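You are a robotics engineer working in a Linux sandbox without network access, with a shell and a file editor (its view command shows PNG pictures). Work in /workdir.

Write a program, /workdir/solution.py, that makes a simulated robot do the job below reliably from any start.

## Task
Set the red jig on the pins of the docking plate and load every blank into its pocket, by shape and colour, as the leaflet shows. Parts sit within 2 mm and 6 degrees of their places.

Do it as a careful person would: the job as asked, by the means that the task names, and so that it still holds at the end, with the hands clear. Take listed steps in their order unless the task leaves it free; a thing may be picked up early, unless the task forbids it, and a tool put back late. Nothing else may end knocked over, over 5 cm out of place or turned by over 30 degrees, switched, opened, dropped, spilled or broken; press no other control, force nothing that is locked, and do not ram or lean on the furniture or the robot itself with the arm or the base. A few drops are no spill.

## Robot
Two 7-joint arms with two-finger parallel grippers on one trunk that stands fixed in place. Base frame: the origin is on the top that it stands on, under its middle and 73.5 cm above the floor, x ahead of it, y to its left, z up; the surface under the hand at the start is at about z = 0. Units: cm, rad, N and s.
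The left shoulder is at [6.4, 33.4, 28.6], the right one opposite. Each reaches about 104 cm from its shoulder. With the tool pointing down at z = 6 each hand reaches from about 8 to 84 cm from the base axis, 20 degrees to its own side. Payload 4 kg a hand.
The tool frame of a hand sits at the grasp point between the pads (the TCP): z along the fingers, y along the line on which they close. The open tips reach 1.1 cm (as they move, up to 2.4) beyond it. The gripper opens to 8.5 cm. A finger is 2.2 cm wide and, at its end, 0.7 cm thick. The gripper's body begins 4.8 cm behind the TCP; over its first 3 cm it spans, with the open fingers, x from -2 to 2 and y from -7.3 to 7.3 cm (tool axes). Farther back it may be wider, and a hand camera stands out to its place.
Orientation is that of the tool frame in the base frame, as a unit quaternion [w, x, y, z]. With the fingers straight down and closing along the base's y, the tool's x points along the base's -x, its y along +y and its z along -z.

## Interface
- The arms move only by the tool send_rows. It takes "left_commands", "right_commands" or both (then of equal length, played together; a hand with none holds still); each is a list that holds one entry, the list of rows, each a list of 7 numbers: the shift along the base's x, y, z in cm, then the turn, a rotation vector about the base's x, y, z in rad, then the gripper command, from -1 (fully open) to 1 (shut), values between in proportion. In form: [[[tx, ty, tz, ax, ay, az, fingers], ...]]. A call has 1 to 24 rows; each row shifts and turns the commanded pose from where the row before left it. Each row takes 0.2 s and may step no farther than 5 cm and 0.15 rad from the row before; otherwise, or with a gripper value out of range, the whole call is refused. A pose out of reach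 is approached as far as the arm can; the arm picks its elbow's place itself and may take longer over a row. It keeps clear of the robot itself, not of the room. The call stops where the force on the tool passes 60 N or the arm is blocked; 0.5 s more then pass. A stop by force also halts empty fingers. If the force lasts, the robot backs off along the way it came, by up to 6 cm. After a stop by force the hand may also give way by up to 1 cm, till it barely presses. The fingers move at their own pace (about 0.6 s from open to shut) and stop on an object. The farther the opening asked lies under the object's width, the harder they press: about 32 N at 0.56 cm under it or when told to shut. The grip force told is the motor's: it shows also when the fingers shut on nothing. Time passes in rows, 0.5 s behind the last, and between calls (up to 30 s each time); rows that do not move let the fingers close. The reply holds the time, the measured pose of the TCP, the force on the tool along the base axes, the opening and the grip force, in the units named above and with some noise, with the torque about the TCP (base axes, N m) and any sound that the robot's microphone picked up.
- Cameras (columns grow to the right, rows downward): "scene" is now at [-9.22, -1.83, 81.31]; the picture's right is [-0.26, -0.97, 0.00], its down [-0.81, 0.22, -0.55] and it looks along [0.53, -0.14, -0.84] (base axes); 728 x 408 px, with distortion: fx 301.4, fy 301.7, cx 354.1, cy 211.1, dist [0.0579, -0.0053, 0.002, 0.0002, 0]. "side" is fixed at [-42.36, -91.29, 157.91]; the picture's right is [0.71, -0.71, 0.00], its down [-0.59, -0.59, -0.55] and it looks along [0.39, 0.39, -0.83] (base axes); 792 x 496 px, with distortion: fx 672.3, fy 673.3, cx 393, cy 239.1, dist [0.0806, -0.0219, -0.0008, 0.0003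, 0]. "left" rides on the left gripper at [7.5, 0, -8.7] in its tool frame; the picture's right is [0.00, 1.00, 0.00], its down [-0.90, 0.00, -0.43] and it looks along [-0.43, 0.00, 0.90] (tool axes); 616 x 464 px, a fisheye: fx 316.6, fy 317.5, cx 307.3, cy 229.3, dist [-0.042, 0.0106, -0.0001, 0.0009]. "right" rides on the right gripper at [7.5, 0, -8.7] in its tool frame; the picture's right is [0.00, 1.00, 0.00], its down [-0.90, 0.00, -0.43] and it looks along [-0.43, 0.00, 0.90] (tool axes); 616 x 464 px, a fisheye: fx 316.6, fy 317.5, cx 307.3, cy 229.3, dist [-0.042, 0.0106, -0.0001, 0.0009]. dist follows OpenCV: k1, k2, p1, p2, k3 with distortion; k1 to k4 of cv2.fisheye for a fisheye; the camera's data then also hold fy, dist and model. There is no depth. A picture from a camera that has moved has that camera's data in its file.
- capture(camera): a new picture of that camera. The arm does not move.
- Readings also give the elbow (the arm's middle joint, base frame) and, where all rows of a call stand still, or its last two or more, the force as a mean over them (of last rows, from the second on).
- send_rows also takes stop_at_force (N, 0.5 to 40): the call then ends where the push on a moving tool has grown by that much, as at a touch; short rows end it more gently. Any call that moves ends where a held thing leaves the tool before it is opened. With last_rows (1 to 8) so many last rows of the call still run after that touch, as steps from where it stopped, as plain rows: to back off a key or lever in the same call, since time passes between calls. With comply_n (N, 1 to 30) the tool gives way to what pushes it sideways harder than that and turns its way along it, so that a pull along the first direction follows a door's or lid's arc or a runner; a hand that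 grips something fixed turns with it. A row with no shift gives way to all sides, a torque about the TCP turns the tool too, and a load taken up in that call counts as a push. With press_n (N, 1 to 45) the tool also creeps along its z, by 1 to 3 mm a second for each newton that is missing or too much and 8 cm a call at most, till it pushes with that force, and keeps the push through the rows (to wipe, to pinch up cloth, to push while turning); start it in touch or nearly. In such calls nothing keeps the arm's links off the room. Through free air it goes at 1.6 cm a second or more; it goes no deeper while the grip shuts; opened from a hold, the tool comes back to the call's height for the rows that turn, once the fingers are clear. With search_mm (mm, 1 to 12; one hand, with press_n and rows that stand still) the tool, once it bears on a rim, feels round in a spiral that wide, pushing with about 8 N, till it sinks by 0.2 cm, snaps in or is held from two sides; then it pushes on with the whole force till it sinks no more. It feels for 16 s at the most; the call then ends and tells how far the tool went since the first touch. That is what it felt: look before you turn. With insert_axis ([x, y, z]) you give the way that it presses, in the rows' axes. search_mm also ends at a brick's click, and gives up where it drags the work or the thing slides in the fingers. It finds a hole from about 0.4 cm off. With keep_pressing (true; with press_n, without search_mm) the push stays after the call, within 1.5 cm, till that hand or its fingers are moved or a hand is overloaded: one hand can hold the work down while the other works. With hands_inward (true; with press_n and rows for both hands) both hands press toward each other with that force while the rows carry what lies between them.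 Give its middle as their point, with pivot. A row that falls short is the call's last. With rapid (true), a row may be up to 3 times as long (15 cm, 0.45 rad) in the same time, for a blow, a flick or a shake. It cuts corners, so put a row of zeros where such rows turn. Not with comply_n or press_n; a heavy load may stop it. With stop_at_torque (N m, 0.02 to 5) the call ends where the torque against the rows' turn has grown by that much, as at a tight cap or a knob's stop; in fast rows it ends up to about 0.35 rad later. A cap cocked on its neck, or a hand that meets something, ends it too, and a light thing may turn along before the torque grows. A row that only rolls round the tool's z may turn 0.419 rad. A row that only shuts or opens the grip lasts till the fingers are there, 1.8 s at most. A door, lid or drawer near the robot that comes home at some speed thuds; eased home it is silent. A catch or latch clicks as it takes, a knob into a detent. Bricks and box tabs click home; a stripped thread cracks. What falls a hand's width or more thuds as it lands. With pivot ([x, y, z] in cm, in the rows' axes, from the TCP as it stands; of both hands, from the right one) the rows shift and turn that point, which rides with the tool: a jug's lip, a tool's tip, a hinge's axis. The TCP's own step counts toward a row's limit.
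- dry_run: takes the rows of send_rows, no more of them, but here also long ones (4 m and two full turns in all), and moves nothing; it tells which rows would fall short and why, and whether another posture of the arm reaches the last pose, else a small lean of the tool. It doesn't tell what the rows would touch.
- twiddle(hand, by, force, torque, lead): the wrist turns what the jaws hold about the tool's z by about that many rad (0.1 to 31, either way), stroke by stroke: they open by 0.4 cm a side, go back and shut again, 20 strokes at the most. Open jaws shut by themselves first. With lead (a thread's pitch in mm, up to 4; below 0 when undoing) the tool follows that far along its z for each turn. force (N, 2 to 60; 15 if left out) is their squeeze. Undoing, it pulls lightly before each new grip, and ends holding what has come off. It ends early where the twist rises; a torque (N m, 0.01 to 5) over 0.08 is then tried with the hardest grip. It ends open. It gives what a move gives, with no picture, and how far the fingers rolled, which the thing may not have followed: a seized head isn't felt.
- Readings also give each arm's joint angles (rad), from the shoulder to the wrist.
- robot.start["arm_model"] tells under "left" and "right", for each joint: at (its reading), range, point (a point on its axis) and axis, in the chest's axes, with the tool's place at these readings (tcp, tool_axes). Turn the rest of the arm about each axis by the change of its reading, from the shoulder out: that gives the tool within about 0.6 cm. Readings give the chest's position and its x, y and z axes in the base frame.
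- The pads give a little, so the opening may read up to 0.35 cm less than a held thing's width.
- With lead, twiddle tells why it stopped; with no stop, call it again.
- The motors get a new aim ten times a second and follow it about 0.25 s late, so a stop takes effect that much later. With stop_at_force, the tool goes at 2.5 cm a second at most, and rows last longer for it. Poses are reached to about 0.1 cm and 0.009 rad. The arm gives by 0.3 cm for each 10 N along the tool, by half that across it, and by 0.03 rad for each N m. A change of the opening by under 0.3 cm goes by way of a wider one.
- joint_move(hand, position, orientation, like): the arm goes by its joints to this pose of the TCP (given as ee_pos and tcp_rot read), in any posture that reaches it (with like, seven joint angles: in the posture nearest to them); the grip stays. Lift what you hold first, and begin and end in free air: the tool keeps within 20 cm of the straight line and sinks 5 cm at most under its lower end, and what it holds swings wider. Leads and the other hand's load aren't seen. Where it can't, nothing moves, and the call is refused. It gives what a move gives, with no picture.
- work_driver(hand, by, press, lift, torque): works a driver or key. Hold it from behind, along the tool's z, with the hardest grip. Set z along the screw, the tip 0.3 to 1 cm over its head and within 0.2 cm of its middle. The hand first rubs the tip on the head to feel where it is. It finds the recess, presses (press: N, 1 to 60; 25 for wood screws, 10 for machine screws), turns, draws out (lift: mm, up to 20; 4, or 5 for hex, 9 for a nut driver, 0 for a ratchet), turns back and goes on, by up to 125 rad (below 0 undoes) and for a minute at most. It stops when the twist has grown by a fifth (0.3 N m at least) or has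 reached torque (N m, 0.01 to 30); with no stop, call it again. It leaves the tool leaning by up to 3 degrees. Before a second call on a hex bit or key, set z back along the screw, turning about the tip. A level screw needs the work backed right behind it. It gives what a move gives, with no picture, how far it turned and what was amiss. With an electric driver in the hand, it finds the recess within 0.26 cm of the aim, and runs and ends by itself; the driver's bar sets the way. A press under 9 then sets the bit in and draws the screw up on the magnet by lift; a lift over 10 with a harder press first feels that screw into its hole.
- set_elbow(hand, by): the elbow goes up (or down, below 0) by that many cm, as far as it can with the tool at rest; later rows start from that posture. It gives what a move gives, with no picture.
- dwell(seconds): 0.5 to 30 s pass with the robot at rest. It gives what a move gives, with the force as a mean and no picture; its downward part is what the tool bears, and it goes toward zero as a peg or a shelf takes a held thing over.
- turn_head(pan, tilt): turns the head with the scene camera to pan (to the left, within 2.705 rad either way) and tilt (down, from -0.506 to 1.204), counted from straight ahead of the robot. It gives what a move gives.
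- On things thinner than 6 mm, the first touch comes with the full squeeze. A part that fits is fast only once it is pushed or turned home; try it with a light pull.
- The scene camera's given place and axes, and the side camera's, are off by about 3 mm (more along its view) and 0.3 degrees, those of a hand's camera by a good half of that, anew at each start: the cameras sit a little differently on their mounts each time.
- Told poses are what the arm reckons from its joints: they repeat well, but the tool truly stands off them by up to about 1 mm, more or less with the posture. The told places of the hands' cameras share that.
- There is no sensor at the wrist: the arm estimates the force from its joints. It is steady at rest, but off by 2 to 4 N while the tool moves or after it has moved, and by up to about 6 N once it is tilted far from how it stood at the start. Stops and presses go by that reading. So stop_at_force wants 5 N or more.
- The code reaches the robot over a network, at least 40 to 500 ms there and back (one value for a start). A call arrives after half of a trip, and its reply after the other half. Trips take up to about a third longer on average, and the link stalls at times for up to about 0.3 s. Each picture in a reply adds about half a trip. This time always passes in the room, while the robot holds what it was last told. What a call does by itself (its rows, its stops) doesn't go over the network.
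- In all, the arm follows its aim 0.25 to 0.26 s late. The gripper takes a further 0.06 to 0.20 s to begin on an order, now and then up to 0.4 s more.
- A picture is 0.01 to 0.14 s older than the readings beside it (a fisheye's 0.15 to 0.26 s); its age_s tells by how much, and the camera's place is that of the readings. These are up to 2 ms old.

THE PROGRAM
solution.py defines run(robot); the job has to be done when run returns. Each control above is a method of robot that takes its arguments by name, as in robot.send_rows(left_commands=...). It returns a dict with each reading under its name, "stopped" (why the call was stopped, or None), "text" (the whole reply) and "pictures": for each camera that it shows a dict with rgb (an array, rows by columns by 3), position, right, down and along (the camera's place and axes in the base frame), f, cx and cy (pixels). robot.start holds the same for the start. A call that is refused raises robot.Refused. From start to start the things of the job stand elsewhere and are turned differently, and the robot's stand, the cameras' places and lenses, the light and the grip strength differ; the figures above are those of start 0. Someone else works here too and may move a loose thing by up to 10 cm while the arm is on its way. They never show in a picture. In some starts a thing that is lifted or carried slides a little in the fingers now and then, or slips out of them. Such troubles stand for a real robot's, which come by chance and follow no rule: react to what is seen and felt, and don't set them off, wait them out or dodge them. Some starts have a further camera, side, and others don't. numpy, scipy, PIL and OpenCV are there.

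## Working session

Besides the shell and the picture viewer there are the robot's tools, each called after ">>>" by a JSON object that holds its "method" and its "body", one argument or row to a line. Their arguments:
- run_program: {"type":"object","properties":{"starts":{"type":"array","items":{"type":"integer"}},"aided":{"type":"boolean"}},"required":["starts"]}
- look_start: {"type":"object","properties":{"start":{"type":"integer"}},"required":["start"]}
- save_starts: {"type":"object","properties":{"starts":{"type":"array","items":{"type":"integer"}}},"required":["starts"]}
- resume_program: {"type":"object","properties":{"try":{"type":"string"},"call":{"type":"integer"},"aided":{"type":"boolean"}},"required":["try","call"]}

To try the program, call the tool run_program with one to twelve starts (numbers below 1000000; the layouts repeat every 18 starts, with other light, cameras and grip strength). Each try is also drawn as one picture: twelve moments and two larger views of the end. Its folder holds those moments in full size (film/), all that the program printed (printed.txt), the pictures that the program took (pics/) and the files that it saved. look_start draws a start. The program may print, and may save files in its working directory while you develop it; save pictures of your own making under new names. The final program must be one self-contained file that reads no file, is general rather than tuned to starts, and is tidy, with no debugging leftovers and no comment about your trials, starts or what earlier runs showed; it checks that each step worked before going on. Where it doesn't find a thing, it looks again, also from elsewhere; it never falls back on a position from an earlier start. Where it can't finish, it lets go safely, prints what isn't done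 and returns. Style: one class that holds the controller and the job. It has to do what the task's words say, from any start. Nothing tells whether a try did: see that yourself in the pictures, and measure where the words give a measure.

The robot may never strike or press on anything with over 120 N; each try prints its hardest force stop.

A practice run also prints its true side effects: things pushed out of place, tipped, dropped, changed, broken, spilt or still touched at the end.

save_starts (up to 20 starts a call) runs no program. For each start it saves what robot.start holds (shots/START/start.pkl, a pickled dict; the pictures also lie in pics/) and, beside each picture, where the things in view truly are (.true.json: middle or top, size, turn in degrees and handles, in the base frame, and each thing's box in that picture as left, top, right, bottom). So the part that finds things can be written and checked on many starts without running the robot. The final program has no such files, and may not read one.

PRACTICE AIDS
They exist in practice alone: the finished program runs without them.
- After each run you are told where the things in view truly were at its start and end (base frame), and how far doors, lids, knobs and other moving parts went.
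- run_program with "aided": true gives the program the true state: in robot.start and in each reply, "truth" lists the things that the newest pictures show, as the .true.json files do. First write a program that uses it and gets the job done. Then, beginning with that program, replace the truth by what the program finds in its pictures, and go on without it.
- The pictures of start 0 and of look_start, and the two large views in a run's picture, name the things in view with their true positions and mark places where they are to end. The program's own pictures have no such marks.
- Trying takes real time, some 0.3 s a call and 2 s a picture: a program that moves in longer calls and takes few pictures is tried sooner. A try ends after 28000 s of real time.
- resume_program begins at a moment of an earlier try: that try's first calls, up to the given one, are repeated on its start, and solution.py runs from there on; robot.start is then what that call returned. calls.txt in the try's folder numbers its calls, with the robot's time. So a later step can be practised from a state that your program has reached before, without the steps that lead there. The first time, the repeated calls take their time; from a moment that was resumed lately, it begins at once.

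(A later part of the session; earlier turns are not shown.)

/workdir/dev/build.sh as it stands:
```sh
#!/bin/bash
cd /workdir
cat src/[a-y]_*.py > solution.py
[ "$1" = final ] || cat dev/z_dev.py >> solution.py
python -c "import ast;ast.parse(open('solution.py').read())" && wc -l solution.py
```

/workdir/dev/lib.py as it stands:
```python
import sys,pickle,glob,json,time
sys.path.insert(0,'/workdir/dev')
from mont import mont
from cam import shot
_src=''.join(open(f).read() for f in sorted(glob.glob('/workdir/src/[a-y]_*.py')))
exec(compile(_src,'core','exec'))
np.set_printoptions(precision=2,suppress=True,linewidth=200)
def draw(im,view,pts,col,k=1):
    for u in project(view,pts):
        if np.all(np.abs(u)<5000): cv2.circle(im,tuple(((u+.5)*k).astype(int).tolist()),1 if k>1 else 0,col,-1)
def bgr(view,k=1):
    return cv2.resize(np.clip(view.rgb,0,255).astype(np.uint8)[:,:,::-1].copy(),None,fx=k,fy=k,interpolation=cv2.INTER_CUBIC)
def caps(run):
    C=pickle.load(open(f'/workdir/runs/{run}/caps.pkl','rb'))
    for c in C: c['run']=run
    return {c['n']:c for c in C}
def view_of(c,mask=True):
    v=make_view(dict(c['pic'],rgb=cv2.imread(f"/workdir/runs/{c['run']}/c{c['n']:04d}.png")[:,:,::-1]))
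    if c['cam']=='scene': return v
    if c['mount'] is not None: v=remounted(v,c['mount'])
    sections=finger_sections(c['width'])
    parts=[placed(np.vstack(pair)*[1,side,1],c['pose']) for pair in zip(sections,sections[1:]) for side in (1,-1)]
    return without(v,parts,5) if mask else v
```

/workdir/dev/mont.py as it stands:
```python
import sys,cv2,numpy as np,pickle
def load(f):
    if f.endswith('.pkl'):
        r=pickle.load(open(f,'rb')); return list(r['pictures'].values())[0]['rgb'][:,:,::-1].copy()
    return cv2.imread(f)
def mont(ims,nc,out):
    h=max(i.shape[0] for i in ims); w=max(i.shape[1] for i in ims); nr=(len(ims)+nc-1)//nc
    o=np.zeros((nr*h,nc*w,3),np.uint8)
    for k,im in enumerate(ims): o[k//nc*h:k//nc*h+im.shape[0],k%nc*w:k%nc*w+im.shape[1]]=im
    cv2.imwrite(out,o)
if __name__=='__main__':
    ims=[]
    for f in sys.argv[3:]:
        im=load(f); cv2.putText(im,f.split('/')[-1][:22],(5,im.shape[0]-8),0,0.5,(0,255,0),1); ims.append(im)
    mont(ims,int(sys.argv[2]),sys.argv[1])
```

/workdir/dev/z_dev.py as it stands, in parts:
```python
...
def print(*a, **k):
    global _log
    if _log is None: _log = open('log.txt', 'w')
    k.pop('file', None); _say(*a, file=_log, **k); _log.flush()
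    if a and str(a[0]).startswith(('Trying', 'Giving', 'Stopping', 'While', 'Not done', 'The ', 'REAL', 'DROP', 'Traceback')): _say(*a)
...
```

```bash
cd /workdir && grep -v "capture\|^MAP $" runs/043_start6007/log.txt | cut -c1-210 | head -60; python - <<'E'
import sys; sys.path.insert(0,'dev')
from lib import *
C=caps('043_start6007'); print([(n,c['stack'][-2]) for n,c in C.items()])
ns=[n for n,c in C.items() if c['stack'][-2] in('observe','aim','check_placed')][:4]
ims=[bgr(view_of(C[n])) for n in ns]
while len(ims)<4: ims.append(ims[-1]*0)
cv2.imwrite('/tmp/m.png',np.vstack([np.hstack(ims[:2]),np.hstack(ims[2:])]))
E
```

```text
  [1] t739/2 find_astray/rise/move/send  r 5 [27.406  1.351  8.961  1.704  0.004 -0.518] w 3.8 F [-0.4, 1.7, 2.1] q [ 0.6  0.4 -0.1  2.3 -1.3  0.4 -0.9]  
  [2] t741/3 bring/find_astray/set_fingers/send  r 2 [27.394  1.354  8.942  1.701  0.006 -0.519] w 8.53 F [-0.7, 2.0, 2.2] q [ 0.6  0.4 -0.1  2.3 -1.3  0.4 -0.9]  
  [4] t744/5 travel/follow/move/send  r 10 [27.212 -4.816 12.03   2.288 -0.002 -0.001] w 8.53 F [0.1, 1.4, 1.2] q [ 1.2  0.3  0.4  2.1 -0.2  0.8 -1.6]  
  [7] t748/11 travel/follow/move/send  r 17 [27.21  -4.821 12.04  -2.197  0.003 -0.004] w 8.53 F [-0.8, 1.3, 0.2] q [ 0.9  0.3 -0.1  2.1  0.1  0.8 -0. ]  
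  [10] t752/17 travel/follow/move/send  r 17 [27.16  -4.77  12.09  -0.399  0.     0.   ] w 8.53 F [-1.0, 1.3, 1.5] q [ 0.5  0.4 -0.5  2.   0.3  0.8  1.5]  
SEAT 14 beech False 0.80 94 [ 0.01  0.03 -0.39  0.   -0.04 -0.08] 
MAP beech(26,-11)0.69
MAP beech(26,-11)0.69
MAP beech(26,-11)0.69
ASTRAY [('beech', array([ 26.01, -11.05,   1.13,   4.17,   1.11,   1.56]), 0.69, '')] [35.97  5.92  1.8   4.71  0.    0.  ]
PLAN ('beech', 'right', 37.9, 4.4, 1.2, array([ 26.48, -10.29,   1.03,  -2.12,   0.06,  -0.  ]), None, '')
  [13] t780/62 take/follow/move/send  r 17 [ 26.243 -10.067   5.484  -2.119   0.056   0.001] w 5.63 F [-0.8, 0.7, 2.3] q [0.9 0.4 0.1 2.3 0.1 0.4 0.1]  
PLAN ('beech', 'right', 37.1, 4.4, 1.2, array([ 26.48, -10.32,   0.95,  -2.12,   0.06,  -0.  ]), None, '')
  [16] t783/68 take/grip/move/send  r 11 [ 26.499 -10.296   0.995  -2.119   0.062  -0.005] w 5.63 F [-0.8, 0.9, 1.1] q [1.  0.5 0.1 2.3 0.1 0.3 0. ]  
  [17] t785/70 take/grip/set_fingers/send  r 2 [ 26.488 -10.316   0.965  -2.128   0.062  -0.004] w 3.39 F [-0.9, 0.3, 0.9] q [1.  0.5 0.1 2.3 0.1 0.3 0. ]  
  [18] t786/71 grip/follow/move/send  r 3 [ 26.479 -10.326   3.215  -2.119   0.062  -0.005] w 3.39 F [0.3, 0.1, 1.9] q [0.9 0.5 0.1 2.3 0.1 0.4 0. ]  
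  [20] t790/77 carry/follow/move/send  r 14 [ 26.844 -13.954   3.405   3.126  -0.     -0.786] w 3.39 F [-1.2, 2.3, 0.8] q [ 0.5  0.9  0.1  1.7 -0.4  1.3 -0.1]  
  [21] t794/81 set_down/lower/move/send  r 13 [ 26.903 -14.006   1.055   3.128  -0.001  -0.786] w 3.39 F [0.1, 3.0, 1.6] q [ 0.5  1.   0.1  1.7 -0.4  1.2 -0.1] stopped in row 13 (right hand): the force on the t
LOWER 0.35 [0.05 0.03]
  [22] t795/82 set_down/release/set_fingers/send  r 2 [ 26.893 -14.006   1.045   3.128  -0.001  -0.786] w 4.09 F [0.3, 3.4, 0.2] q [ 0.5  1.   0.1  1.7 -0.4  1.2 -0.1]  
  [23] t797/84 set_down/release/move/send  r 8 [ 29.993 -14.096   4.175   3.128  -0.001  -0.786] w 4.09 F [-1.2, 1.2, 2.5] q [ 0.5  0.9  0.1  1.6 -0.4  1.4 -0.1]  
  [24] t799/85 find_astray/rise/move/send  r 6 [ 29.987 -14.074   8.962   3.126  -0.     -0.784] w 4.09 F [0.2, 2.2, -0.8] q [ 0.5  0.8  0.1  1.6 -0.3  1.5 -0.2]  
  [25] t800/86 bring/find_astray/set_fingers/send  r 2 [ 29.983 -14.076   8.955   3.128  -0.001  -0.786] w 8.53 F [0.3, 2.2, -1.3] q [ 0.5  0.8  0.1  1.6 -0.3  1.5 -0.2]  
  [27] t804/90 travel/follow/move/send  r 14 [ 26.345 -14.032  12.      2.108  -0.003  -0.002] w 8.53 F [0.9, 1.9, -0.7] q [ 1.3  0.2  0.7  2.3 -0.2  0.7 -1.5]  
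  [30] t808/95 travel/follow/move/send  r 17 [ 26.32  -14.081  11.99   -2.368   0.006  -0.   ] w 8.53 F [-0.7, 1.3, 1.3] q [ 1.   0.2  0.3  2.3 -0.1  0.7  0.1]  
  [33] t813/101 travel/follow/move/send  r 17 [ 26.349 -13.995  12.03   -0.563  -0.002  -0.001] w 8.53 F [0.2, 1.3, 1.3] q [ 0.7  0.2 -0.   2.3  0.   0.7  1.8]  
MAP beech(27,-14)0.94
MAP beech(27,-14)0.94
MAP beech(27,-14)0.94
ASTRAY [('beech', array([ 27.37, -14.43,   1.4 ,   4.33,   0.  ,   0.  ]), np.float64(0.94), '')] [35.97  5.92  1.8   4.71  0.    0.  ]
PLAN None
PLAN ('beech', 'right', 0.5, 2.6, 1.2, array([ 27.56, -13.96,   0.7 ,  -1.95,   0.  ,   0.  ]), array([27.78,  3.43,  1.9 , -1.57,  0.  ,  0.  ]), '')
  [36] t840/145 take/follow/move/send  r 14 [ 27.563 -14.049   5.11   -1.953  -0.003  -0.001] w 3.77 F [-0.7, 1.1, 2.6] q [ 0.9  0.4  0.3  2.3 -0.3  0.4  0.8]  
MAP beech(27,-14)0.87
PLAN ('beech', 'right', -2.4, 2.6, 1.2, array([ 27.58, -13.94,   0.7 ,  -1.95,   0.  ,   0.  ]), array([27.78,  3.43,  1.9 , -1.57,  0.  ,  0.  ]), '')
  [39] t846/155 take/grip/move/send  r 11 [ 27.527 -13.996   0.74   -1.953  -0.002   0.001] w 3.77 F [0.2, 2.0, 2.1] q [ 0.8  0.5  0.2  2.4 -0.3  0.2  0.8]  
  [40] t848/157 take/grip/set_fingers/send  r 2 [ 27.534 -13.986   0.77   -1.952   0.005   0.004] w 2.61 F [-1.0, 1.1, 0.9] q [ 0.8  0.5  0.2  2.4 -0.3  0.2  0.8]  
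  [41] t851/160 grip/follow/move/send  r 10 [27.763  3.41   4.12  -1.574 -0.003 -0.   ] w 2.61 F [-2.7, 0.0, -0.3] q [ 1.2  0.6  0.2  1.9 -0.2  0.6  0.7]  
AIM 14 beech jig [-0.026 -0.043 -0.005 -0.001] 44 0.98 blank [-0.002 -0.061 -0.019  0.001] 66 0.93 
  [43] t854/168 put/lower/move/send  r 10 [27.763  3.3    1.96  -1.574 -0.003 -0.   ] w 2.61 F [0.3, 1.0, 2.8] q [ 1.2  0.7  0.2  1.9 -0.2  0.6  0.8] stopped in row 10 (right hand): the force on the tool change
LOWER -0.02 [-0.05 -0.03]
  [44] t855/170 put/release/set_fingers/send  r 2 [27.763  3.3    1.95  -1.565 -0.003  0.   ] w 3.31 F [-0.2, 0.6, 1.4] q [ 1.2  0.7  0.2  1.9 -0.2  0.6  0.8]  
  [45] t857/171 put/release/move/send  r 7 [27.803  3.24   6.41  -1.565 -0.003  0.   ] w 3.31 F [0.5, 2.5, 1.2] q [ 1.2  0.6  0.2  1.9 -0.2  0.7  0.7]  
SEAT 14 beech True 1.00 55 [-0.03  0.    0.   -0.    0.    0.  ] 
  [48] t861/177 travel/follow/move/send  r 13 [36.012  5.929 14.75  -0.421  0.004  0.001] w 8.47 F [-0.1, 1.0, 1.3] q [ 0.9  0.6 -0.1  1.6  0.   1.   1.8]  
  [51] t866/182 travel/follow/move/send  r 17 [36.042  5.957 14.78  -2.212 -0.007  0.004] w 8.47 F [0.4, 0.3, 1.9] q [ 1.1  0.6  0.4  1.6 -0.2  1.   0.2]  
  [54] t870/187 travel/follow/move/send  r 17 [36.026  5.951 14.71   2.266  0.004  0.002] w 8.47 F [-0.6, 1.4, 0.3] q [ 1.4  0.7  0.9  1.6 -0.5  1.1 -1.3]  
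SEAT 0 white True 1.00 139 [ 0.01  0.04 -0.02  0.01  0.01  0.01] 
SEAT 1 white True 1.00 153 [-0.04  0.07 -0.08  0.    0.02 -0.01] 
SEAT 2 white True 0.99 137 [-0.05 -0.04 -0.08 -0.   -0.03 -0.02] 
SEAT 3 white True 1.00 130 [-0.04  0.02 -0.04  0.01 -0.01  0.  ] 
SEAT 4 blue True 0.98 110 [-0.05 -0.04  0.    0.01  0.01 -0.01] 
SEAT 5 yellow True 0.99 103 [-0.05  0.06 -0.06  0.   -0.   -0.03] 
SEAT 6 yellow True 0.99 111 [-0.05  0.02 -0.07  0.01  0.02  0.03] 
SEAT 7 blue True 0.95 106 [ 0.01  0.05 -0.12 -0.   -0.01 -0.05] 
SEAT 8 gold True 0.99 101 [-0.03 -0.   -0.12  0.   -0.02  0.09] 
SEAT 9 black True 0.95 101 [-0.06  0.06 -0.18  0.    0.08 -0.03] 
SEAT 10 gold True 1.00 96 [ 0.04 -0.01 -0.1   0.   -0.01  0.02] 
SEAT 11 black True 0.97 87 [-0.03  0.   -0.1   0.   -0.01 -0.02] 
SEAT 12 beech True 1.00 102 [ 0.    0.04  0.03 -0.    0.   -0.02] 
[(5, 'look_at'), (8, 'look_at'), (11, 'look_at'), (14, 'observe'), (28, 'look_at'), (31, 'look_at'), (34, 'look_at'), (37, 'observe'), (42, 'aim'), (46, 'check_placed'), (49, 'look_at'), (52, 'look_at'), (55, 'look_at')]
```

View /tmp/m.png

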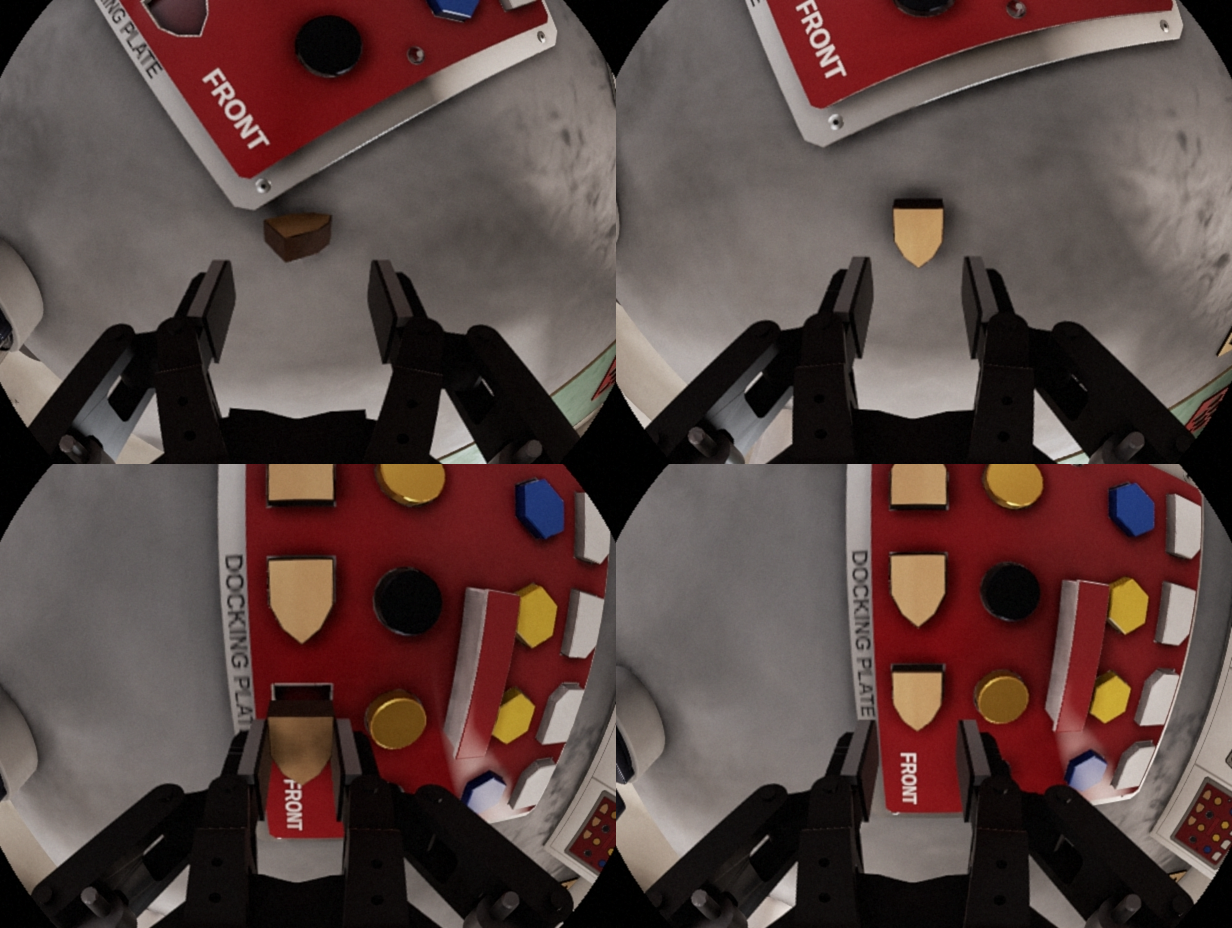

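```bash
cd /workdir && python - <<'E'
import re
s=open('dev/z_dev.py').read(); s=re.sub(r'_RESUME = \{.*\n','_RESUME = None\n',s); open('dev/z_dev.py','w').write(s)
E
dev/build.sh final && cp solution.py dev/final_044.py && rm -rf dev/src_044 && cp -r src dev/src_044 && awk 'length>120{print FILENAME": "FNR}' solution.py; python - <<'E'
import ast,re,collections
s=open('/workdir/solution.py').read(); t=ast.parse(s)
names=[n.name for n in ast.walk(t) if isinstance(n,(ast.FunctionDef,ast.ClassDef))]
for n in t.body:
    if isinstance(n,ast.Assign): names+=[x.id for tt in n.targets for x in ast.walk(tt) if isinstance(x,ast.Name)]
    if isinstance(n,(ast.Import,ast.ImportFrom)): names+=[a.asname or a.name for a in n.names]
print('unused:',[n for n in names if len(re.findall(r'\b'+n+r'\b',s))<2])
print([l for l in s.split('\n') if re.search(r'open\(|pickle|truth|imwrite|debug|TODO|trial|start \d',l)])
print(len([n for n in t.body if isinstance(n,ast.ClassDef)]),'class')
E
python -m pyflakes solution.py 2>&1 | head
```

```text
1548 solution.py
unused: ['__init__']
['    def in_the_open(self, view, spot):', '        spots = (spot for spot in blank_spots(view) if pixel_size(view, spot) < 0.25 and self.in_the_open(view, spot))', '            plain = (pixel_size(view, blank.pose[:3]) < 0.09 and self.in_the_open(view, blank.pose[:3])']
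1 class
python3.13: No module named pyflakes
```

>>> {"method": "run_program", "body": {
  "starts": [7012,7013,7014,7015,7016,7017,8010,8013,8017,8018,8019,8027]
}}

```text
start 7012: the program ran to its end; ended at 496 s after 251 calls; force stops 0; side effects: none; picture: runs/044_start7012/film.png
truly, at the start (base frame, cm): red jig middle [36.8, 45.4, 1.7], turned -55.0 degrees; white name blank middle [52.0, -30.0, 0.7], turned -176.0 degrees; white name blank middle [25.6, -15.4, 0.7], turned 153.0 degrees; white name blank middle [48.3, -19.9, 0.7], turned -35.0 degrees; white name blank middle [38.9, -33.1, 0.7], turned -89.0 degrees; blue hexagon blank middle [48.2, -11.7, 0.7], turned 68.0 degrees; yellow hexagon blank middle [31.7, -40.2, 0.7], turned -1.0 degrees; yellow hexagon blank middle [14.1, -17.3, 0.7], turned 141.0 degrees; blue hexagon blank middle [44.7, -31.2, 0.7], turned 164.0 degrees; gold round blank middle [26.7, -21.1, 0.7], turned -178.0 degrees; black round blank middle [21.6, -31.4, 0.7], turned -106.0 degrees; gold round blank middle [33.8, -10.4, 0.7], turned 72.0 degrees; black round blank middle [31.5, -30.8, 0.7], turned -60.0 degrees; beech shield blank middle [37.6, -18.8, 0.7], turned -140.0 degrees; beech shield blank middle [16.0, -36.4, 0.7], turned -135.0 degrees; beech shield blank middle [42.9, -9.9, 0.7], turned -9.0 degrees
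truly, at the end (base frame, cm): red jig middle [36.0, 6.0, 2.5], turned -90.0 degrees; white name blank middle [44.3, 14.7, 1.9], turned -90.0 degrees; white name blank middle [44.3, -2.7, 1.9], turned 90.0 degrees; white name blank middle [44.2, 3.1, 1.9], turned 90.0 degrees; white name blank middle [44.2, 8.9, 1.9], turned -90.0 degrees; blue hexagon blank middle [39.6, -2.7, 1.9], turned 90.0 degrees; yellow hexagon blank middle [39.7, 8.9, 1.9], turned -31.0 degrees; yellow hexagon blank middle [39.7, 3.1, 1.9], turned -150.0 degrees; blue hexagon blank middle [39.6, 14.7, 1.9], turned -150.0 degrees; gold round blank middle [32.4, 3.1, 1.9], turned -178.0 degrees; black round blank middle [32.5, -2.8, 1.9], turned -106.0 degrees; gold round blank middle [32.4, 14.7, 1.9], turned 42.0 degrees; black round blank middle [32.4, 8.8, 1.9], turned 0.0 degrees; beech shield blank middle [27.8, 14.7, 1.9], turned 90.0 degrees; beech shield blank middle [27.9, 3.0, 1.9], turned -90.0 degrees; beech shield blank middle [27.9, 8.8, 1.9], turned -90.0 degrees
The jig is docked and loaded.

start 7013: the program ran to its end; ended at 541 s after 248 calls; force stops 0; side effects: none; picture: runs/044_start7013/film.png
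truly, at the start (base frame, cm): red jig middle [32.1, 46.6, 1.7], turned 94.0 degrees; white name blank middle [26.1, -27.9, 0.7], turned 46.0 degrees; white name blank middle [29.3, -8.3, 0.7], turned -145.0 degrees; white name blank middle [53.0, -15.7, 0.7], turned 157.0 degrees; white name blank middle [42.5, -20.5, 0.7], turned -107.0 degrees; blue hexagon blank middle [41.3, -6.6, 0.7], turned -93.0 degrees; yellow hexagon blank middle [27.5, -38.6, 0.7], turned 116.0 degrees; yellow hexagon blank middle [23.7, -13.8, 0.7], turned -98.0 degrees; blue hexagon blank middle [34.7, -28.1, 0.7], turned -19.0 degrees; gold round blank middle [29.7, -17.5, 0.7], turned 159.0 degrees; black round blank middle [6.3, -16.8, 0.7], turned 84.0 degrees; gold round blank middle [14.6, 3.6, 0.7], turned 118.0 degrees; black round blank middle [15.4, -23.2, 0.7], turned 97.0 degrees; beech shield blank middle [43.2, -14.7, 0.7], turned -78.0 degrees; beech shield blank middle [19.3, -40.3, 0.7], turned -147.0 degrees; beech shield blank middle [35.4, -9.0, 0.7], turned -24.0 degrees
truly, at the end (base frame, cm): red jig middle [31.0, 11.0, 2.5], turned -90.0 degrees; white name blank middle [39.2, 8.0, 1.9], turned 90.0 degrees; white name blank middle [39.2, 19.7, 1.9], turned -90.0 degrees; white name blank middle [39.2, 2.2, 1.9], turned 90.0 degrees; white name blank middle [39.2, 13.9, 1.9], turned -90.0 degrees; blue hexagon blank middle [34.5, 2.3, 1.9], turned -150.0 degrees; yellow hexagon blank middle [34.5, 8.0, 1.9], turned -90.0 degrees; yellow hexagon blank middle [34.6, 13.9, 1.9], turned -90.0 degrees; blue hexagon blank middle [34.6, 19.7, 1.9], turned 30.0 degrees; gold round blank middle [27.4, 8.1, 1.9], turned -171.0 degrees; black round blank middle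 [27.4, 13.9, 1.9], turned 25.0 degrees; gold round blank middle [27.4, 19.7, 1.9], turned 118.0 degrees; black round blank middle [27.4, 2.2, 1.9], turned 158.0 degrees; beech shield blank middle [22.8, 13.8, 1.9], turned -90.0 degrees; beech shield blank middle [22.8, 8.0, 1.9], turned -90.0 degrees; beech shield blank middle [22.7, 19.8, 1.9], turned 90.0 degrees
The jig is docked and loaded.

start 7014: the program ran to its end; ended at 538 s after 259 calls; force stops 0; side effects: none; picture: runs/044_start7014/film.png
truly, at the start (base frame, cm): red jig middle [27.9, 43.6, 1.7], turned 75.0 degrees; white name blank middle [28.0, -23.5, 0.7], turned -24.0 degrees; white name blank middle [24.0, -10.3, 0.7], turned -111.0 degrees; white name blank middle [51.3, -13.0, 0.7], turned -18.0 degrees; white name blank middle [36.2, -28.8, 0.7], turned -87.0 degrees; blue hexagon blank middle [43.8, -11.9, 0.7], turned -93.0 degrees; yellow hexagon blank middle [23.8, -37.3, 0.7], turned 8.0 degrees; yellow hexagon blank middle [6.8, -13.5, 0.7], turned -152.0 degrees; blue hexagon blank middle [38.8, -17.3, 0.7], turned -124.0 degrees; gold round blank middle [27.7, -15.9, 0.7], turned -102.0 degrees; black round blank middle [8.4, -22.1, 0.7], turned -85.0 degrees; gold round blank middle [14.9, -3.4, 0.7], turned -87.0 degrees; black round blank middle [18.9, -22.1, 0.7], turned -99.0 degrees; beech shield blank middle [30.0, -9.2, 0.7], turned -11.0 degrees; beech shield blank middle [2.5, -23.4, 0.7], turned 111.0 degrees; beech shield blank middle [40.0, -5.0, 0.7], turned -5.0 degrees
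truly, at the end (base frame, cm): red jig middle [31.0, 11.0, 2.5], turned -90.0 degrees; white name blank middle [39.3, 2.3, 1.9], turned 90.0 degrees; white name blank middle [39.3, 8.1, 1.9], turned 90.0 degrees; white name blank middle [39.3, 13.9, 1.9], turned -90.0 degrees; white name blank middle [39.2, 19.7, 1.9], turned -90.0 degrees; blue hexagon blank middle [34.7, 19.7, 1.9], turned -30.0 degrees; yellow hexagon blank middle [34.6, 13.8, 1.9], turned -150.0 degrees; yellow hexagon blank middle [34.6, 8.1, 1.9], turned -29.0 degrees; blue hexagon blank middle [34.6, 2.3, 1.9], turned -150.0 degrees; gold round blank middle [27.4, 8.1, 1.9], turned -101.0 degrees; black round blank middle [27.5, 2.3, 1.9], turned 97.0 degrees; gold round blank middle [27.5, 19.7, 1.9], turned -87.0 degrees; black round blank middle [27.4, 13.9, 1.9], turned -129.0 degrees; beech shield blank middle [22.8, 19.7, 1.9], turned 90.0 degrees; beech shield blank middle [22.9, 8.0, 1.9], turned -89.0 degrees; beech shield blank middle [22.8, 13.8, 1.9], turned -90.0 degrees
The jig is docked and loaded.

start 7015: the program ran to its end; ended at 566 s after 276 calls; force stops 0; side effects: none; picture: runs/044_start7015/film.png
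truly, at the start (base frame, cm): red jig middle [28.9, 37.8, 1.7], turned 13.0 degrees; white name blank middle [39.3, -41.7, 0.7], turned 99.0 degrees; white name blank middle [21.3, -11.9, 0.7], turned -16.0 degrees; white name blank middle [51.9, -21.8, 0.7], turned -80.0 degrees; white name blank middle [45.7, -21.3, 0.7], turned -87.0 degrees; blue hexagon blank middle [48.3, -9.5, 0.7], turned 39.0 degrees; yellow hexagon blank middle [41.1, -33.6, 0.7], turned 120.0 degrees; yellow hexagon blank middle [31.4, -22.4, 0.7], turned 2.0 degrees; blue hexagon blank middle [49.9, -30.2, 0.7], turned -81.0 degrees; gold round blank middle [25.6, -24.4, 0.7], turned -70.0 degrees; black round blank middle [6.1, -19.4, 0.7], turned -64.0 degrees; gold round blank middle [31.1, -13.3, 0.7], turned -86.0 degrees; black round blank middle [31.0, -31.6, 0.7], turned -113.0 degrees; beech shield blank middle [36.2, -12.1, 0.7], turned -70.0 degrees; beech shield blank middle [22.5, -40.3, 0.7], turned 39.0 degrees; beech shield blank middle [41.8, -14.5, 0.7], turned 45.0 degrees
truly, at the end (base frame, cm): red jig middle [36.0, 6.0, 2.5], turned -90.0 degrees; white name blank middle [44.2, 3.1, 1.9], turned 90.0 degrees; white name blank middle [44.2, -2.8, 1.9], turned 90.0 degrees; white name blank middle [44.2, 8.8, 1.9], turned -90.0 degrees; white name blank middle [44.2, 14.7, 1.9], turned -90.0 degrees; blue hexagon blank middle [39.6, 14.7, 1.9], turned 89.0 degrees; yellow hexagon blank middle [39.6, 8.9, 1.9], turned 150.0 degrees; yellow hexagon blank middle [39.6, 3.0, 1.9], turned -30.0 degrees; blue hexagon blank middle [39.5, -2.7, 1.9], turned -30.0 degrees; gold round blank middle [32.4, 3.1, 1.9], turned -40.0 degrees; black round blank middle [32.4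, -2.8, 1.9], turned -154.0 degrees; gold round blank middle [32.4, 14.7, 1.9], turned -48.0 degrees; black round blank middle [32.4, 8.9, 1.9], turned -23.0 degrees; beech shield blank middle [27.8, 8.8, 1.9], turned -90.0 degrees; beech shield blank middle [27.8, 2.9, 1.9], turned -89.0 degrees; beech shield blank middle [27.8, 14.8, 1.9], turned 90.0 degrees
Trying again: the gold piece slipped out of the fingers.
The jig is docked and loaded.

start 7016: the program ran to its end; ended at 656 s after 259 calls; force stops 0; side effects: none; picture: runs/044_start7016/film.png
truly, at the start (base frame, cm): red jig middle [37.7, 48.6, 1.7], turned 150.0 degrees; white name blank middle [46.4, -28.9, 0.7], turned 154.0 degrees; white name blank middle [16.2, -16.2, 0.7], turned -134.0 degrees; white name blank middle [57.2, -22.0, 0.7], turned 37.0 degrees; white name blank middle [31.6, -17.3, 0.7], turned -58.0 degrees; blue hexagon blank middle [45.1, -10.0, 0.7], turned 12.0 degrees; yellow hexagon blank middle [35.1, -40.4, 0.7], turned -68.0 degrees; yellow hexagon blank middle [32.3, -10.9, 0.7], turned 111.0 degrees; blue hexagon blank middle [44.4, -34.6, 0.7], turned 155.0 degrees; gold round blank middle [30.1, -23.3, 0.7], turned -102.0 degrees; black round blank middle [16.5, -33.3, 0.7], turned 47.0 degrees; gold round blank middle [23.7, -11.0, 0.7], turned -154.0 degrees; black round blank middle [22.8, -27.8, 0.7], turned -148.0 degrees; beech shield blank middle [50.1, -20.8, 0.7], turned 137.0 degrees; beech shield blank middle [25.3, -35.4, 0.7], turned 137.0 degrees; beech shield blank middle [38.1, -10.3, 0.7], turned -174.0 degrees
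truly, at the end (base frame, cm): red jig middle [36.0, 6.0, 2.5], turned -90.0 degrees; white name blank middle [44.2, 14.7, 1.9], turned -90.0 degrees; white name blank middle [44.2, -2.7, 1.9], turned 90.0 degrees; white name blank middle [44.2, 3.1, 1.9], turned 90.0 degrees; white name blank middle [44.2, 8.9, 1.9], turned -90.0 degrees; blue hexagon blank middle [39.6, -2.7, 1.9], turned 90.0 degrees; yellow hexagon blank middle [39.6, 8.9, 1.9], turned 29.0 degrees; yellow hexagon blank middle [39.6, 3.1, 1.9], turned 149.0 degrees; blue hexagon blank middle [39.6, 14.7, 1.9], turned -150.0 degrees; gold round blank middle [32.4, 3.1, 1.9], turned -71.0 degrees; black round blank middle [32.4, -2.7, 1.9], turned 46.0 degrees; gold round blank middle [32.4, 14.7, 1.9], turned -155.0 degrees; black round blank middle [32.4, 8.9, 1.9], turned -178.0 degrees; beech shield blank middle [27.8, 14.8, 1.9], turned 90.0 degrees; beech shield blank middle [27.8, 8.8, 1.9], turned -91.0 degrees; beech shield blank middle [27.8, 3.0, 1.9], turned -90.0 degrees
The jig is docked and loaded.

start 7017: the program ran to its end; ended at 511 s after 259 calls; force stops 0; side effects: none; picture: runs/044_start7017/film.png
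truly, at the start (base frame, cm): red jig middle [31.9, 26.7, 1.7], turned -77.0 degrees; white name blank middle [38.1, -58.1, 0.7], turned 95.0 degrees; white name blank middle [19.2, -20.8, 0.7], turned -10.0 degrees; white name blank middle [53.0, -39.0, 0.7], turned -11.0 degrees; white name blank middle [34.0, -44.0, 0.7], turned -5.0 degrees; blue hexagon blank middle [44.6, -33.6, 0.7], turned 86.0 degrees; yellow hexagon blank middle [29.5, -54.1, 0.7], turned -50.0 degrees; yellow hexagon blank middle [23.5, -44.6, 0.7], turned -172.0 degrees; blue hexagon blank middle [50.2, -46.7, 0.7], turned 21.0 degrees; gold round blank middle [22.5, -37.2, 0.7], turned 76.0 degrees; black round blank middle [6.5, -49.4, 0.7], turned 104.0 degrees; gold round blank middle [29.5, -30.1, 0.7], turned -66.0 degrees; black round blank middle [31.8, -37.8, 0.7], turned -92.0 degrees; beech shield blank middle [45.2, -40.1, 0.7], turned -121.0 degrees; beech shield blank middle [29.1, -59.9, 0.7], turned -74.0 degrees; beech shield blank middle [37.5, -37.0, 0.7], turned -69.0 degrees
truly, at the end (base frame, cm): red jig middle [36.0, -14.0, 2.5], turned -90.0 degrees; white name blank middle [44.2, -5.3, 1.9], turned -91.0 degrees; white name blank middle [44.1, -22.7, 1.9], turned 90.0 degrees; white name blank middle [44.2, -17.0, 1.9], turned 90.0 degrees; white name blank middle [44.2, -11.1, 1.9], turned -90.0 degrees; blue hexagon blank middle [39.5, -22.8, 1.9], turned 30.0 degrees; yellow hexagon blank middle [39.6, -11.2, 1.9], turned -90.0 degrees; yellow hexagon blank middle [39.5, -17.0, 1.9], turned -30.0 degrees; blue hexagon blank middle [39.6, -5.4, 1.9], turned 90.0 degrees; gold round blank middle [32.3, -16.9, 1.9], turned 76.0 degrees; black round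 blank middle [32.3, -22.7, 1.9], turned -168.0 degrees; gold round blank middle [32.4, -5.4, 1.9], turned 23.0 degrees; black round blank middle [32.4, -11.1, 1.9], turned -63.0 degrees; beech shield blank middle [27.8, -11.2, 1.9], turned -90.0 degrees; beech shield blank middle [27.8, -5.3, 1.9], turned 90.0 degrees; beech shield blank middle [27.8, -17.0, 1.9], turned -90.0 degrees
The jig is docked and loaded.

start 8010: the program ran to its end; ended at 619 s after 291 calls; force stops 0; side effects: none; picture: runs/044_start8010/film.png
truly, at the start (base frame, cm): red jig middle [29.3, 18.4, 1.7], turned -66.0 degrees; white name blank middle [44.4, -64.1, 0.7], turned -76.0 degrees; white name blank middle [15.7, -28.2, 0.7], turned -90.0 degrees; white name blank middle [59.8, -39.4, 0.7], turned 38.0 degrees; white name blank middle [34.5, -52.0, 0.7], turned 137.0 degrees; blue hexagon blank middle [51.3, -40.1, 0.7], turned 26.0 degrees; yellow hexagon blank middle [20.8, -65.5, 0.7], turned 95.0 degrees; yellow hexagon blank middle [18.1, -34.2, 0.7], turned -102.0 degrees; blue hexagon blank middle [44.8, -50.8, 0.7], turned 152.0 degrees; gold round blank middle [31.2, -44.1, 0.7], turned 131.0 degrees; black round blank middle [16.5, -42.4, 0.7], turned 142.0 degrees; gold round blank middle [30.1, -31.8, 0.7], turned -87.0 degrees; black round blank middle [26.9, -54.9, 0.7], turned 77.0 degrees; beech shield blank middle [39.2, -42.2, 0.7], turned -21.0 degrees; beech shield blank middle [11.2, -54.7, 0.7], turned -79.0 degrees; beech shield blank middle [32.3, -36.8, 0.7], turned 81.0 degrees
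truly, at the end (base frame, cm): red jig middle [36.0, -14.0, 2.5], turned -90.0 degrees; white name blank middle [44.2, -11.1, 1.9], turned -90.0 degrees; white name blank middle [44.2, -16.9, 1.9], turned 90.0 degrees; white name blank middle [44.2, -22.7, 1.9], turned 90.0 degrees; white name blank middle [44.2, -5.3, 1.9], turned -90.0 degrees; blue hexagon blank middle [39.6, -22.6, 1.9], turned 30.0 degrees; yellow hexagon blank middle [39.6, -11.0, 1.9], turned 150.0 degrees; yellow hexagon blank middle [39.6, -16.8, 1.9], turned 30.0 degrees; blue hexagon blank middle [39.6, -5.2, 1.9], turned -150.0 degrees; gold round blank middle [32.4, -5.3, 1.9], turned -169.0 degrees; black round blank middle [32.4, -22.7, 1.9], turned -157.0 degrees; gold round blank middle [32.4, -16.9, 1.9], turned -57.0 degrees; black round blank middle [32.4, -11.1, 1.9], turned 137.0 degrees; beech shield blank middle [27.8, -5.2, 1.9], turned 90.0 degrees; beech shield blank middle [27.8, -17.0, 1.9], turned -90.0 degrees; beech shield blank middle [27.8, -11.1, 1.9], turned -90.0 degrees
Trying again: the beech piece slipped out of the fingers.
The jig is docked and loaded.

start 8013: the program ran to its end; ended at 613 s after 274 calls; force stops 0; side effects: none; picture: runs/044_start8013/film.png
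truly, at the start (base frame, cm): red jig middle [36.0, 35.1, 1.7], turned 76.0 degrees; white name blank middle [45.2, -38.8, 0.7], turned 61.0 degrees; white name blank middle [13.2, 1.3, 0.7], turned 47.0 degrees; white name blank middle [51.8, -21.2, 0.7], turned 154.0 degrees; white name blank middle [31.6, -31.6, 0.7], turned -128.0 degrees; blue hexagon blank middle [44.7, -13.6, 0.7], turned 148.0 degrees; yellow hexagon blank middle [34.0, -39.6, 0.7], turned -14.0 degrees; yellow hexagon blank middle [19.9, -16.7, 0.7], turned -124.0 degrees; blue hexagon blank middle [45.5, -22.1, 0.7], turned 47.0 degrees; gold round blank middle [28.1, -19.1, 0.7], turned 92.0 degrees; black round blank middle [25.9, -26.2, 0.7], turned -130.0 degrees; gold round blank middle [21.0, -2.9, 0.7], turned -162.0 degrees; black round blank middle [25.9, -33.4, 0.7], turned -28.0 degrees; beech shield blank middle [33.3, -25.7, 0.7], turned -137.0 degrees; beech shield blank middle [15.3, -33.8, 0.7], turned -61.0 degrees; beech shield blank middle [30.3, -11.8, 0.7], turned -41.0 degrees
truly, at the end (base frame, cm): red jig middle [36.0, 6.0, 2.5], turned -90.0 degrees; white name blank middle [44.2, 3.1, 1.9], turned 90.0 degrees; white name blank middle [44.3, 8.9, 1.9], turned -90.0 degrees; white name blank middle [44.3, 14.8, 1.9], turned -90.0 degrees; white name blank middle [44.2, -2.7, 1.9], turned 90.0 degrees; blue hexagon blank middle [39.6, -2.6, 1.9], turned 150.0 degrees; yellow hexagon blank middle [39.6, 8.9, 1.9], turned 30.0 degrees; yellow hexagon blank middle [39.7, 3.1, 1.9], turned -30.0 degrees; blue hexagon blank middle [39.6, 14.7, 1.9], turned 90.0 degrees; gold round blank middle [32.4, 3.1, 1.9], turned 122.0 degrees; black round blank middle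 [32.4, 8.9, 1.9], turned -130.0 degrees; gold round blank middle [32.4, 14.8, 1.9], turned -161.0 degrees; black round blank middle [32.5, -2.7, 1.9], turned 2.0 degrees; beech shield blank middle [27.9, 8.8, 1.9], turned -91.0 degrees; beech shield blank middle [27.9, 3.0, 1.9], turned -90.0 degrees; beech shield blank middle [27.8, 14.8, 1.9], turned 90.0 degrees
The jig is docked and loaded.

start 8017: the program ran to its end; ended at 638 s after 287 calls; force stops 0; side effects: none; picture: runs/044_start8017/film.png
truly, at the start (base frame, cm): red jig middle [38.6, 50.5, 1.7], turned -127.0 degrees; white name blank middle [50.0, -27.3, 0.7], turned -174.0 degrees; white name blank middle [21.2, -1.9, 0.7], turned -88.0 degrees; white name blank middle [59.3, -16.7, 0.7], turned -1.0 degrees; white name blank middle [46.6, -18.4, 0.7], turned 0.0 degrees; blue hexagon blank middle [51.5, -9.9, 0.7], turned -21.0 degrees; yellow hexagon blank middle [39.0, -40.6, 0.7], turned -91.0 degrees; yellow hexagon blank middle [12.0, -8.2, 0.7], turned 111.0 degrees; blue hexagon blank middle [51.3, -37.3, 0.7], turned 60.0 degrees; gold round blank middle [19.4, -7.7, 0.7], turned -169.0 degrees; black round blank middle [21.2, -29.3, 0.7], turned -167.0 degrees; gold round blank middle [33.3, -9.6, 0.7], turned -44.0 degrees; black round blank middle [32.1, -30.7, 0.7], turned 42.0 degrees; beech shield blank middle [28.1, -25.3, 0.7], turned -85.0 degrees; beech shield blank middle [32.1, -38.1, 0.7], turned -11.0 degrees; beech shield blank middle [35.0, -16.3, 0.7], turned 90.0 degrees
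truly, at the end (base frame, cm): red jig middle [36.0, 6.0, 2.5], turned -90.0 degrees; white name blank middle [44.2, 14.7, 1.9], turned -91.0 degrees; white name blank middle [44.2, 3.1, 1.9], turned 90.0 degrees; white name blank middle [44.2, -2.7, 1.9], turned 90.0 degrees; white name blank middle [44.2, 8.9, 1.9], turned -90.0 degrees; blue hexagon blank middle [39.6, -2.7, 1.9], turned 30.0 degrees; yellow hexagon blank middle [39.6, 8.9, 1.9], turned 30.0 degrees; yellow hexagon blank middle [39.6, 3.1, 1.9], turned 30.0 degrees; blue hexagon blank middle [39.6, 14.6, 1.9], turned 90.0 degrees; gold round blank middle [32.4, 14.7, 1.9], turned -169.0 degrees; black round blank middle [32.4, 8.9, 1.9], turned 44.0 degrees; gold round blank middle [32.4, 3.1, 1.9], turned 46.0 degrees; black round blank middle [32.4, -2.8, 1.9], turned 102.0 degrees; beech shield blank middle [27.8, 8.8, 1.9], turned -89.0 degrees; beech shield blank middle [27.8, 2.9, 1.9], turned -90.0 degrees; beech shield blank middle [27.8, 14.8, 1.9], turned 90.0 degrees
Trying again: the black piece slipped out of the fingers.
The jig is docked and loaded.

start 8018: the program ran to its end; ended at 596 s after 290 calls; force stops 0; side effects: none; picture: runs/044_start8018/film.png
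truly, at the start (base frame, cm): red jig middle [40.1, 47.0, 1.7], turned -88.0 degrees; white name blank middle [34.5, -25.1, 0.7], turned -45.0 degrees; white name blank middle [28.2, -13.8, 0.7], turned 42.0 degrees; white name blank middle [50.7, -16.5, 0.7], turned 120.0 degrees; white name blank middle [45.5, -26.7, 0.7], turned -8.0 degrees; blue hexagon blank middle [51.1, 3.4, 0.7], turned 23.0 degrees; yellow hexagon blank middle [37.4, -33.9, 0.7], turned -135.0 degrees; yellow hexagon blank middle [21.5, -20.9, 0.7], turned 36.0 degrees; blue hexagon blank middle [44.4, -20.6, 0.7], turned -112.0 degrees; gold round blank middle [28.7, -20.4, 0.7], turned -71.0 degrees; black round blank middle [14.9, -14.0, 0.7], turned 88.0 degrees; gold round blank middle [27.3, -8.0, 0.7], turned -87.0 degrees; black round blank middle [34.5, -17.2, 0.7], turned 168.0 degrees; beech shield blank middle [34.0, -7.8, 0.7], turned 20.0 degrees; beech shield blank middle [14.7, -37.4, 0.7], turned -92.0 degrees; beech shield blank middle [40.8, -9.4, 0.7], turned -67.0 degrees
truly, at the end (base frame, cm): red jig middle [36.0, 11.0, 2.5], turned -90.0 degrees; white name blank middle [44.2, 2.3, 1.9], turned 90.0 degrees; white name blank middle [44.2, 8.1, 1.9], turned 91.0 degrees; white name blank middle [44.3, 19.8, 1.9], turned -90.0 degrees; white name blank middle [44.3, 13.9, 1.9], turned -90.0 degrees; blue hexagon blank middle [39.6, 2.3, 1.9], turned 30.0 degrees; yellow hexagon blank middle [39.6, 13.9, 1.9], turned -90.0 degrees; yellow hexagon blank middle [39.6, 8.1, 1.9], turned 150.0 degrees; blue hexagon blank middle [39.7, 19.7, 1.9], turned -30.0 degrees; gold round blank middle [32.4, 8.1, 1.9], turned -42.0 degrees; black round blank middle [32.5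, 2.3, 1.9], turned 28.0 degrees; gold round blank middle [32.4, 19.7, 1.9], turned -87.0 degrees; black round blank middle [32.4, 13.9, 1.9], turned -162.0 degrees; beech shield blank middle [27.8, 19.8, 1.9], turned 90.0 degrees; beech shield blank middle [27.8, 8.1, 1.9], turned -90.0 degrees; beech shield blank middle [27.9, 13.9, 1.9], turned -90.0 degrees
Trying again: the grip on the white piece missed.
The jig is docked and loaded.

start 8019: the program ran to its end; ended at 659 s after 292 calls; force stops 0; side effects: none; picture: runs/044_start8019/film.png
truly, at the start (base frame, cm): red jig middle [24.0, 8.8, 1.7], turned -62.0 degrees; white name blank middle [31.3, -71.8, 0.7], turned -97.0 degrees; white name blank middle [0.6, -40.7, 0.7], turned -59.0 degrees; white name blank middle [39.2, -46.6, 0.7], turned -87.0 degrees; white name blank middle [29.1, -62.2, 0.7], turned -142.0 degrees; blue hexagon blank middle [33.5, -43.6, 0.7], turned -82.0 degrees; yellow hexagon blank middle [3.1, -66.2, 0.7], turned -86.0 degrees; yellow hexagon blank middle [6.4, -53.0, 0.7], turned -37.0 degrees; blue hexagon blank middle [37.0, -60.0, 0.7], turned 132.0 degrees; gold round blank middle [19.5, -55.2, 0.7], turned 160.0 degrees; black round blank middle [13.5, -63.9, 0.7], turned -24.0 degrees; gold round blank middle [12.1, -27.6, 0.7], turned 0.0 degrees; black round blank middle [13.4, -58.4, 0.7], turned -125.0 degrees; beech shield blank middle [16.0, -42.2, 0.7], turned -138.0 degrees; beech shield blank middle [22.5, -71.6, 0.7], turned 83.0 degrees; beech shield blank middle [40.1, -41.4, 0.7], turned 9.0 degrees
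truly, at the end (base frame, cm): red jig middle [26.0, -24.0, 2.5], turned -90.0 degrees; white name blank middle [34.2, -26.9, 1.9], turned 90.0 degrees; white name blank middle [34.2, -32.7, 1.9], turned 90.0 degrees; white name blank middle [34.3, -15.3, 1.9], turned -90.0 degrees; white name blank middle [34.3, -21.1, 1.9], turned -90.0 degrees; blue hexagon blank middle [29.6, -32.7, 1.9], turned -30.0 degrees; yellow hexagon blank middle [29.6, -21.1, 1.9], turned -30.0 degrees; yellow hexagon blank middle [29.7, -27.0, 1.9], turned 30.0 degrees; blue hexagon blank middle [29.7, -15.3, 1.9], turned -90.0 degrees; gold round blank middle [22.5, -15.3, 1.9], turned -110.0 degrees; black round blank middle [22.4, -21.1, 1.9], turned 65.0 degrees; gold round blank middle [22.4, -26.9, 1.9], turned 1.0 degrees; black round blank middle [22.4, -32.7, 1.9], turned -35.0 degrees; beech shield blank middle [17.8, -27.0, 1.9], turned -90.0 degrees; beech shield blank middle [17.9, -21.2, 1.9], turned -90.0 degrees; beech shield blank middle [17.9, -15.2, 1.9], turned 90.0 degrees
The jig is docked and loaded.

start 8027: the program ran to its end; ended at 679 s after 278 calls; force stops 0; side effects: none; picture: runs/044_start8027/film.png
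truly, at the start (base frame, cm): red jig middle [29.6, 35.3, 1.7], turned 171.0 degrees; white name blank middle [42.0, -39.3, 0.7], turned 176.0 degrees; white name blank middle [13.4, -8.9, 0.7], turned 77.0 degrees; white name blank middle [60.0, -21.9, 0.7], turned -15.0 degrees; white name blank middle [48.2, -23.0, 0.7], turned -175.0 degrees; blue hexagon blank middle [48.5, -17.1, 0.7], turned -78.0 degrees; yellow hexagon blank middle [37.9, -27.6, 0.7], turned -51.0 degrees; yellow hexagon blank middle [15.1, -15.7, 0.7], turned -38.0 degrees; blue hexagon blank middle [53.9, -16.6, 0.7], turned 30.0 degrees; gold round blank middle [31.1, -22.6, 0.7], turned -64.0 degrees; black round blank middle [9.7, -25.2, 0.7], turned 52.0 degrees; gold round blank middle [31.9, -16.6, 0.7], turned 88.0 degrees; black round blank middle [22.6, -32.9, 0.7], turned 101.0 degrees; beech shield blank middle [42.0, -19.2, 0.7], turned -130.0 degrees; beech shield blank middle [26.9, -43.8, 0.7], turned 166.0 degrees; beech shield blank middle [35.9, -11.1, 0.7], turned -112.0 degrees
truly, at the end (base frame, cm): red jig middle [36.0, 6.0, 2.5], turned -90.0 degrees; white name blank middle [44.2, 14.7, 1.9], turned -90.0 degrees; white name blank middle [44.2, 3.1, 1.9], turned 90.0 degrees; white name blank middle [44.2, -2.7, 1.9], turned 90.0 degrees; white name blank middle [44.2, 8.9, 1.9], turned -89.0 degrees; blue hexagon blank middle [39.6, 14.7, 1.9], turned 31.0 degrees; yellow hexagon blank middle [39.5, 8.9, 1.9], turned -30.0 degrees; yellow hexagon blank middle [39.6, 3.1, 1.9], turned 90.0 degrees; blue hexagon blank middle [39.6, -2.7, 1.9], turned 30.0 degrees; gold round blank middle [32.4, 3.1, 1.9], turned -34.0 degrees; black round blank middle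 [32.4, -2.8, 1.9], turned -98.0 degrees; gold round blank middle [32.4, 14.6, 1.9], turned 118.0 degrees; black round blank middle [32.4, 8.9, 1.9], turned 102.0 degrees; beech shield blank middle [27.8, 14.7, 1.9], turned 90.0 degrees; beech shield blank middle [27.8, 2.9, 1.9], turned -90.0 degrees; beech shield blank middle [27.8, 8.8, 1.9], turned -90.0 degrees
Trying again: the grip on the beech piece missed.
The jig is docked and loaded.
```

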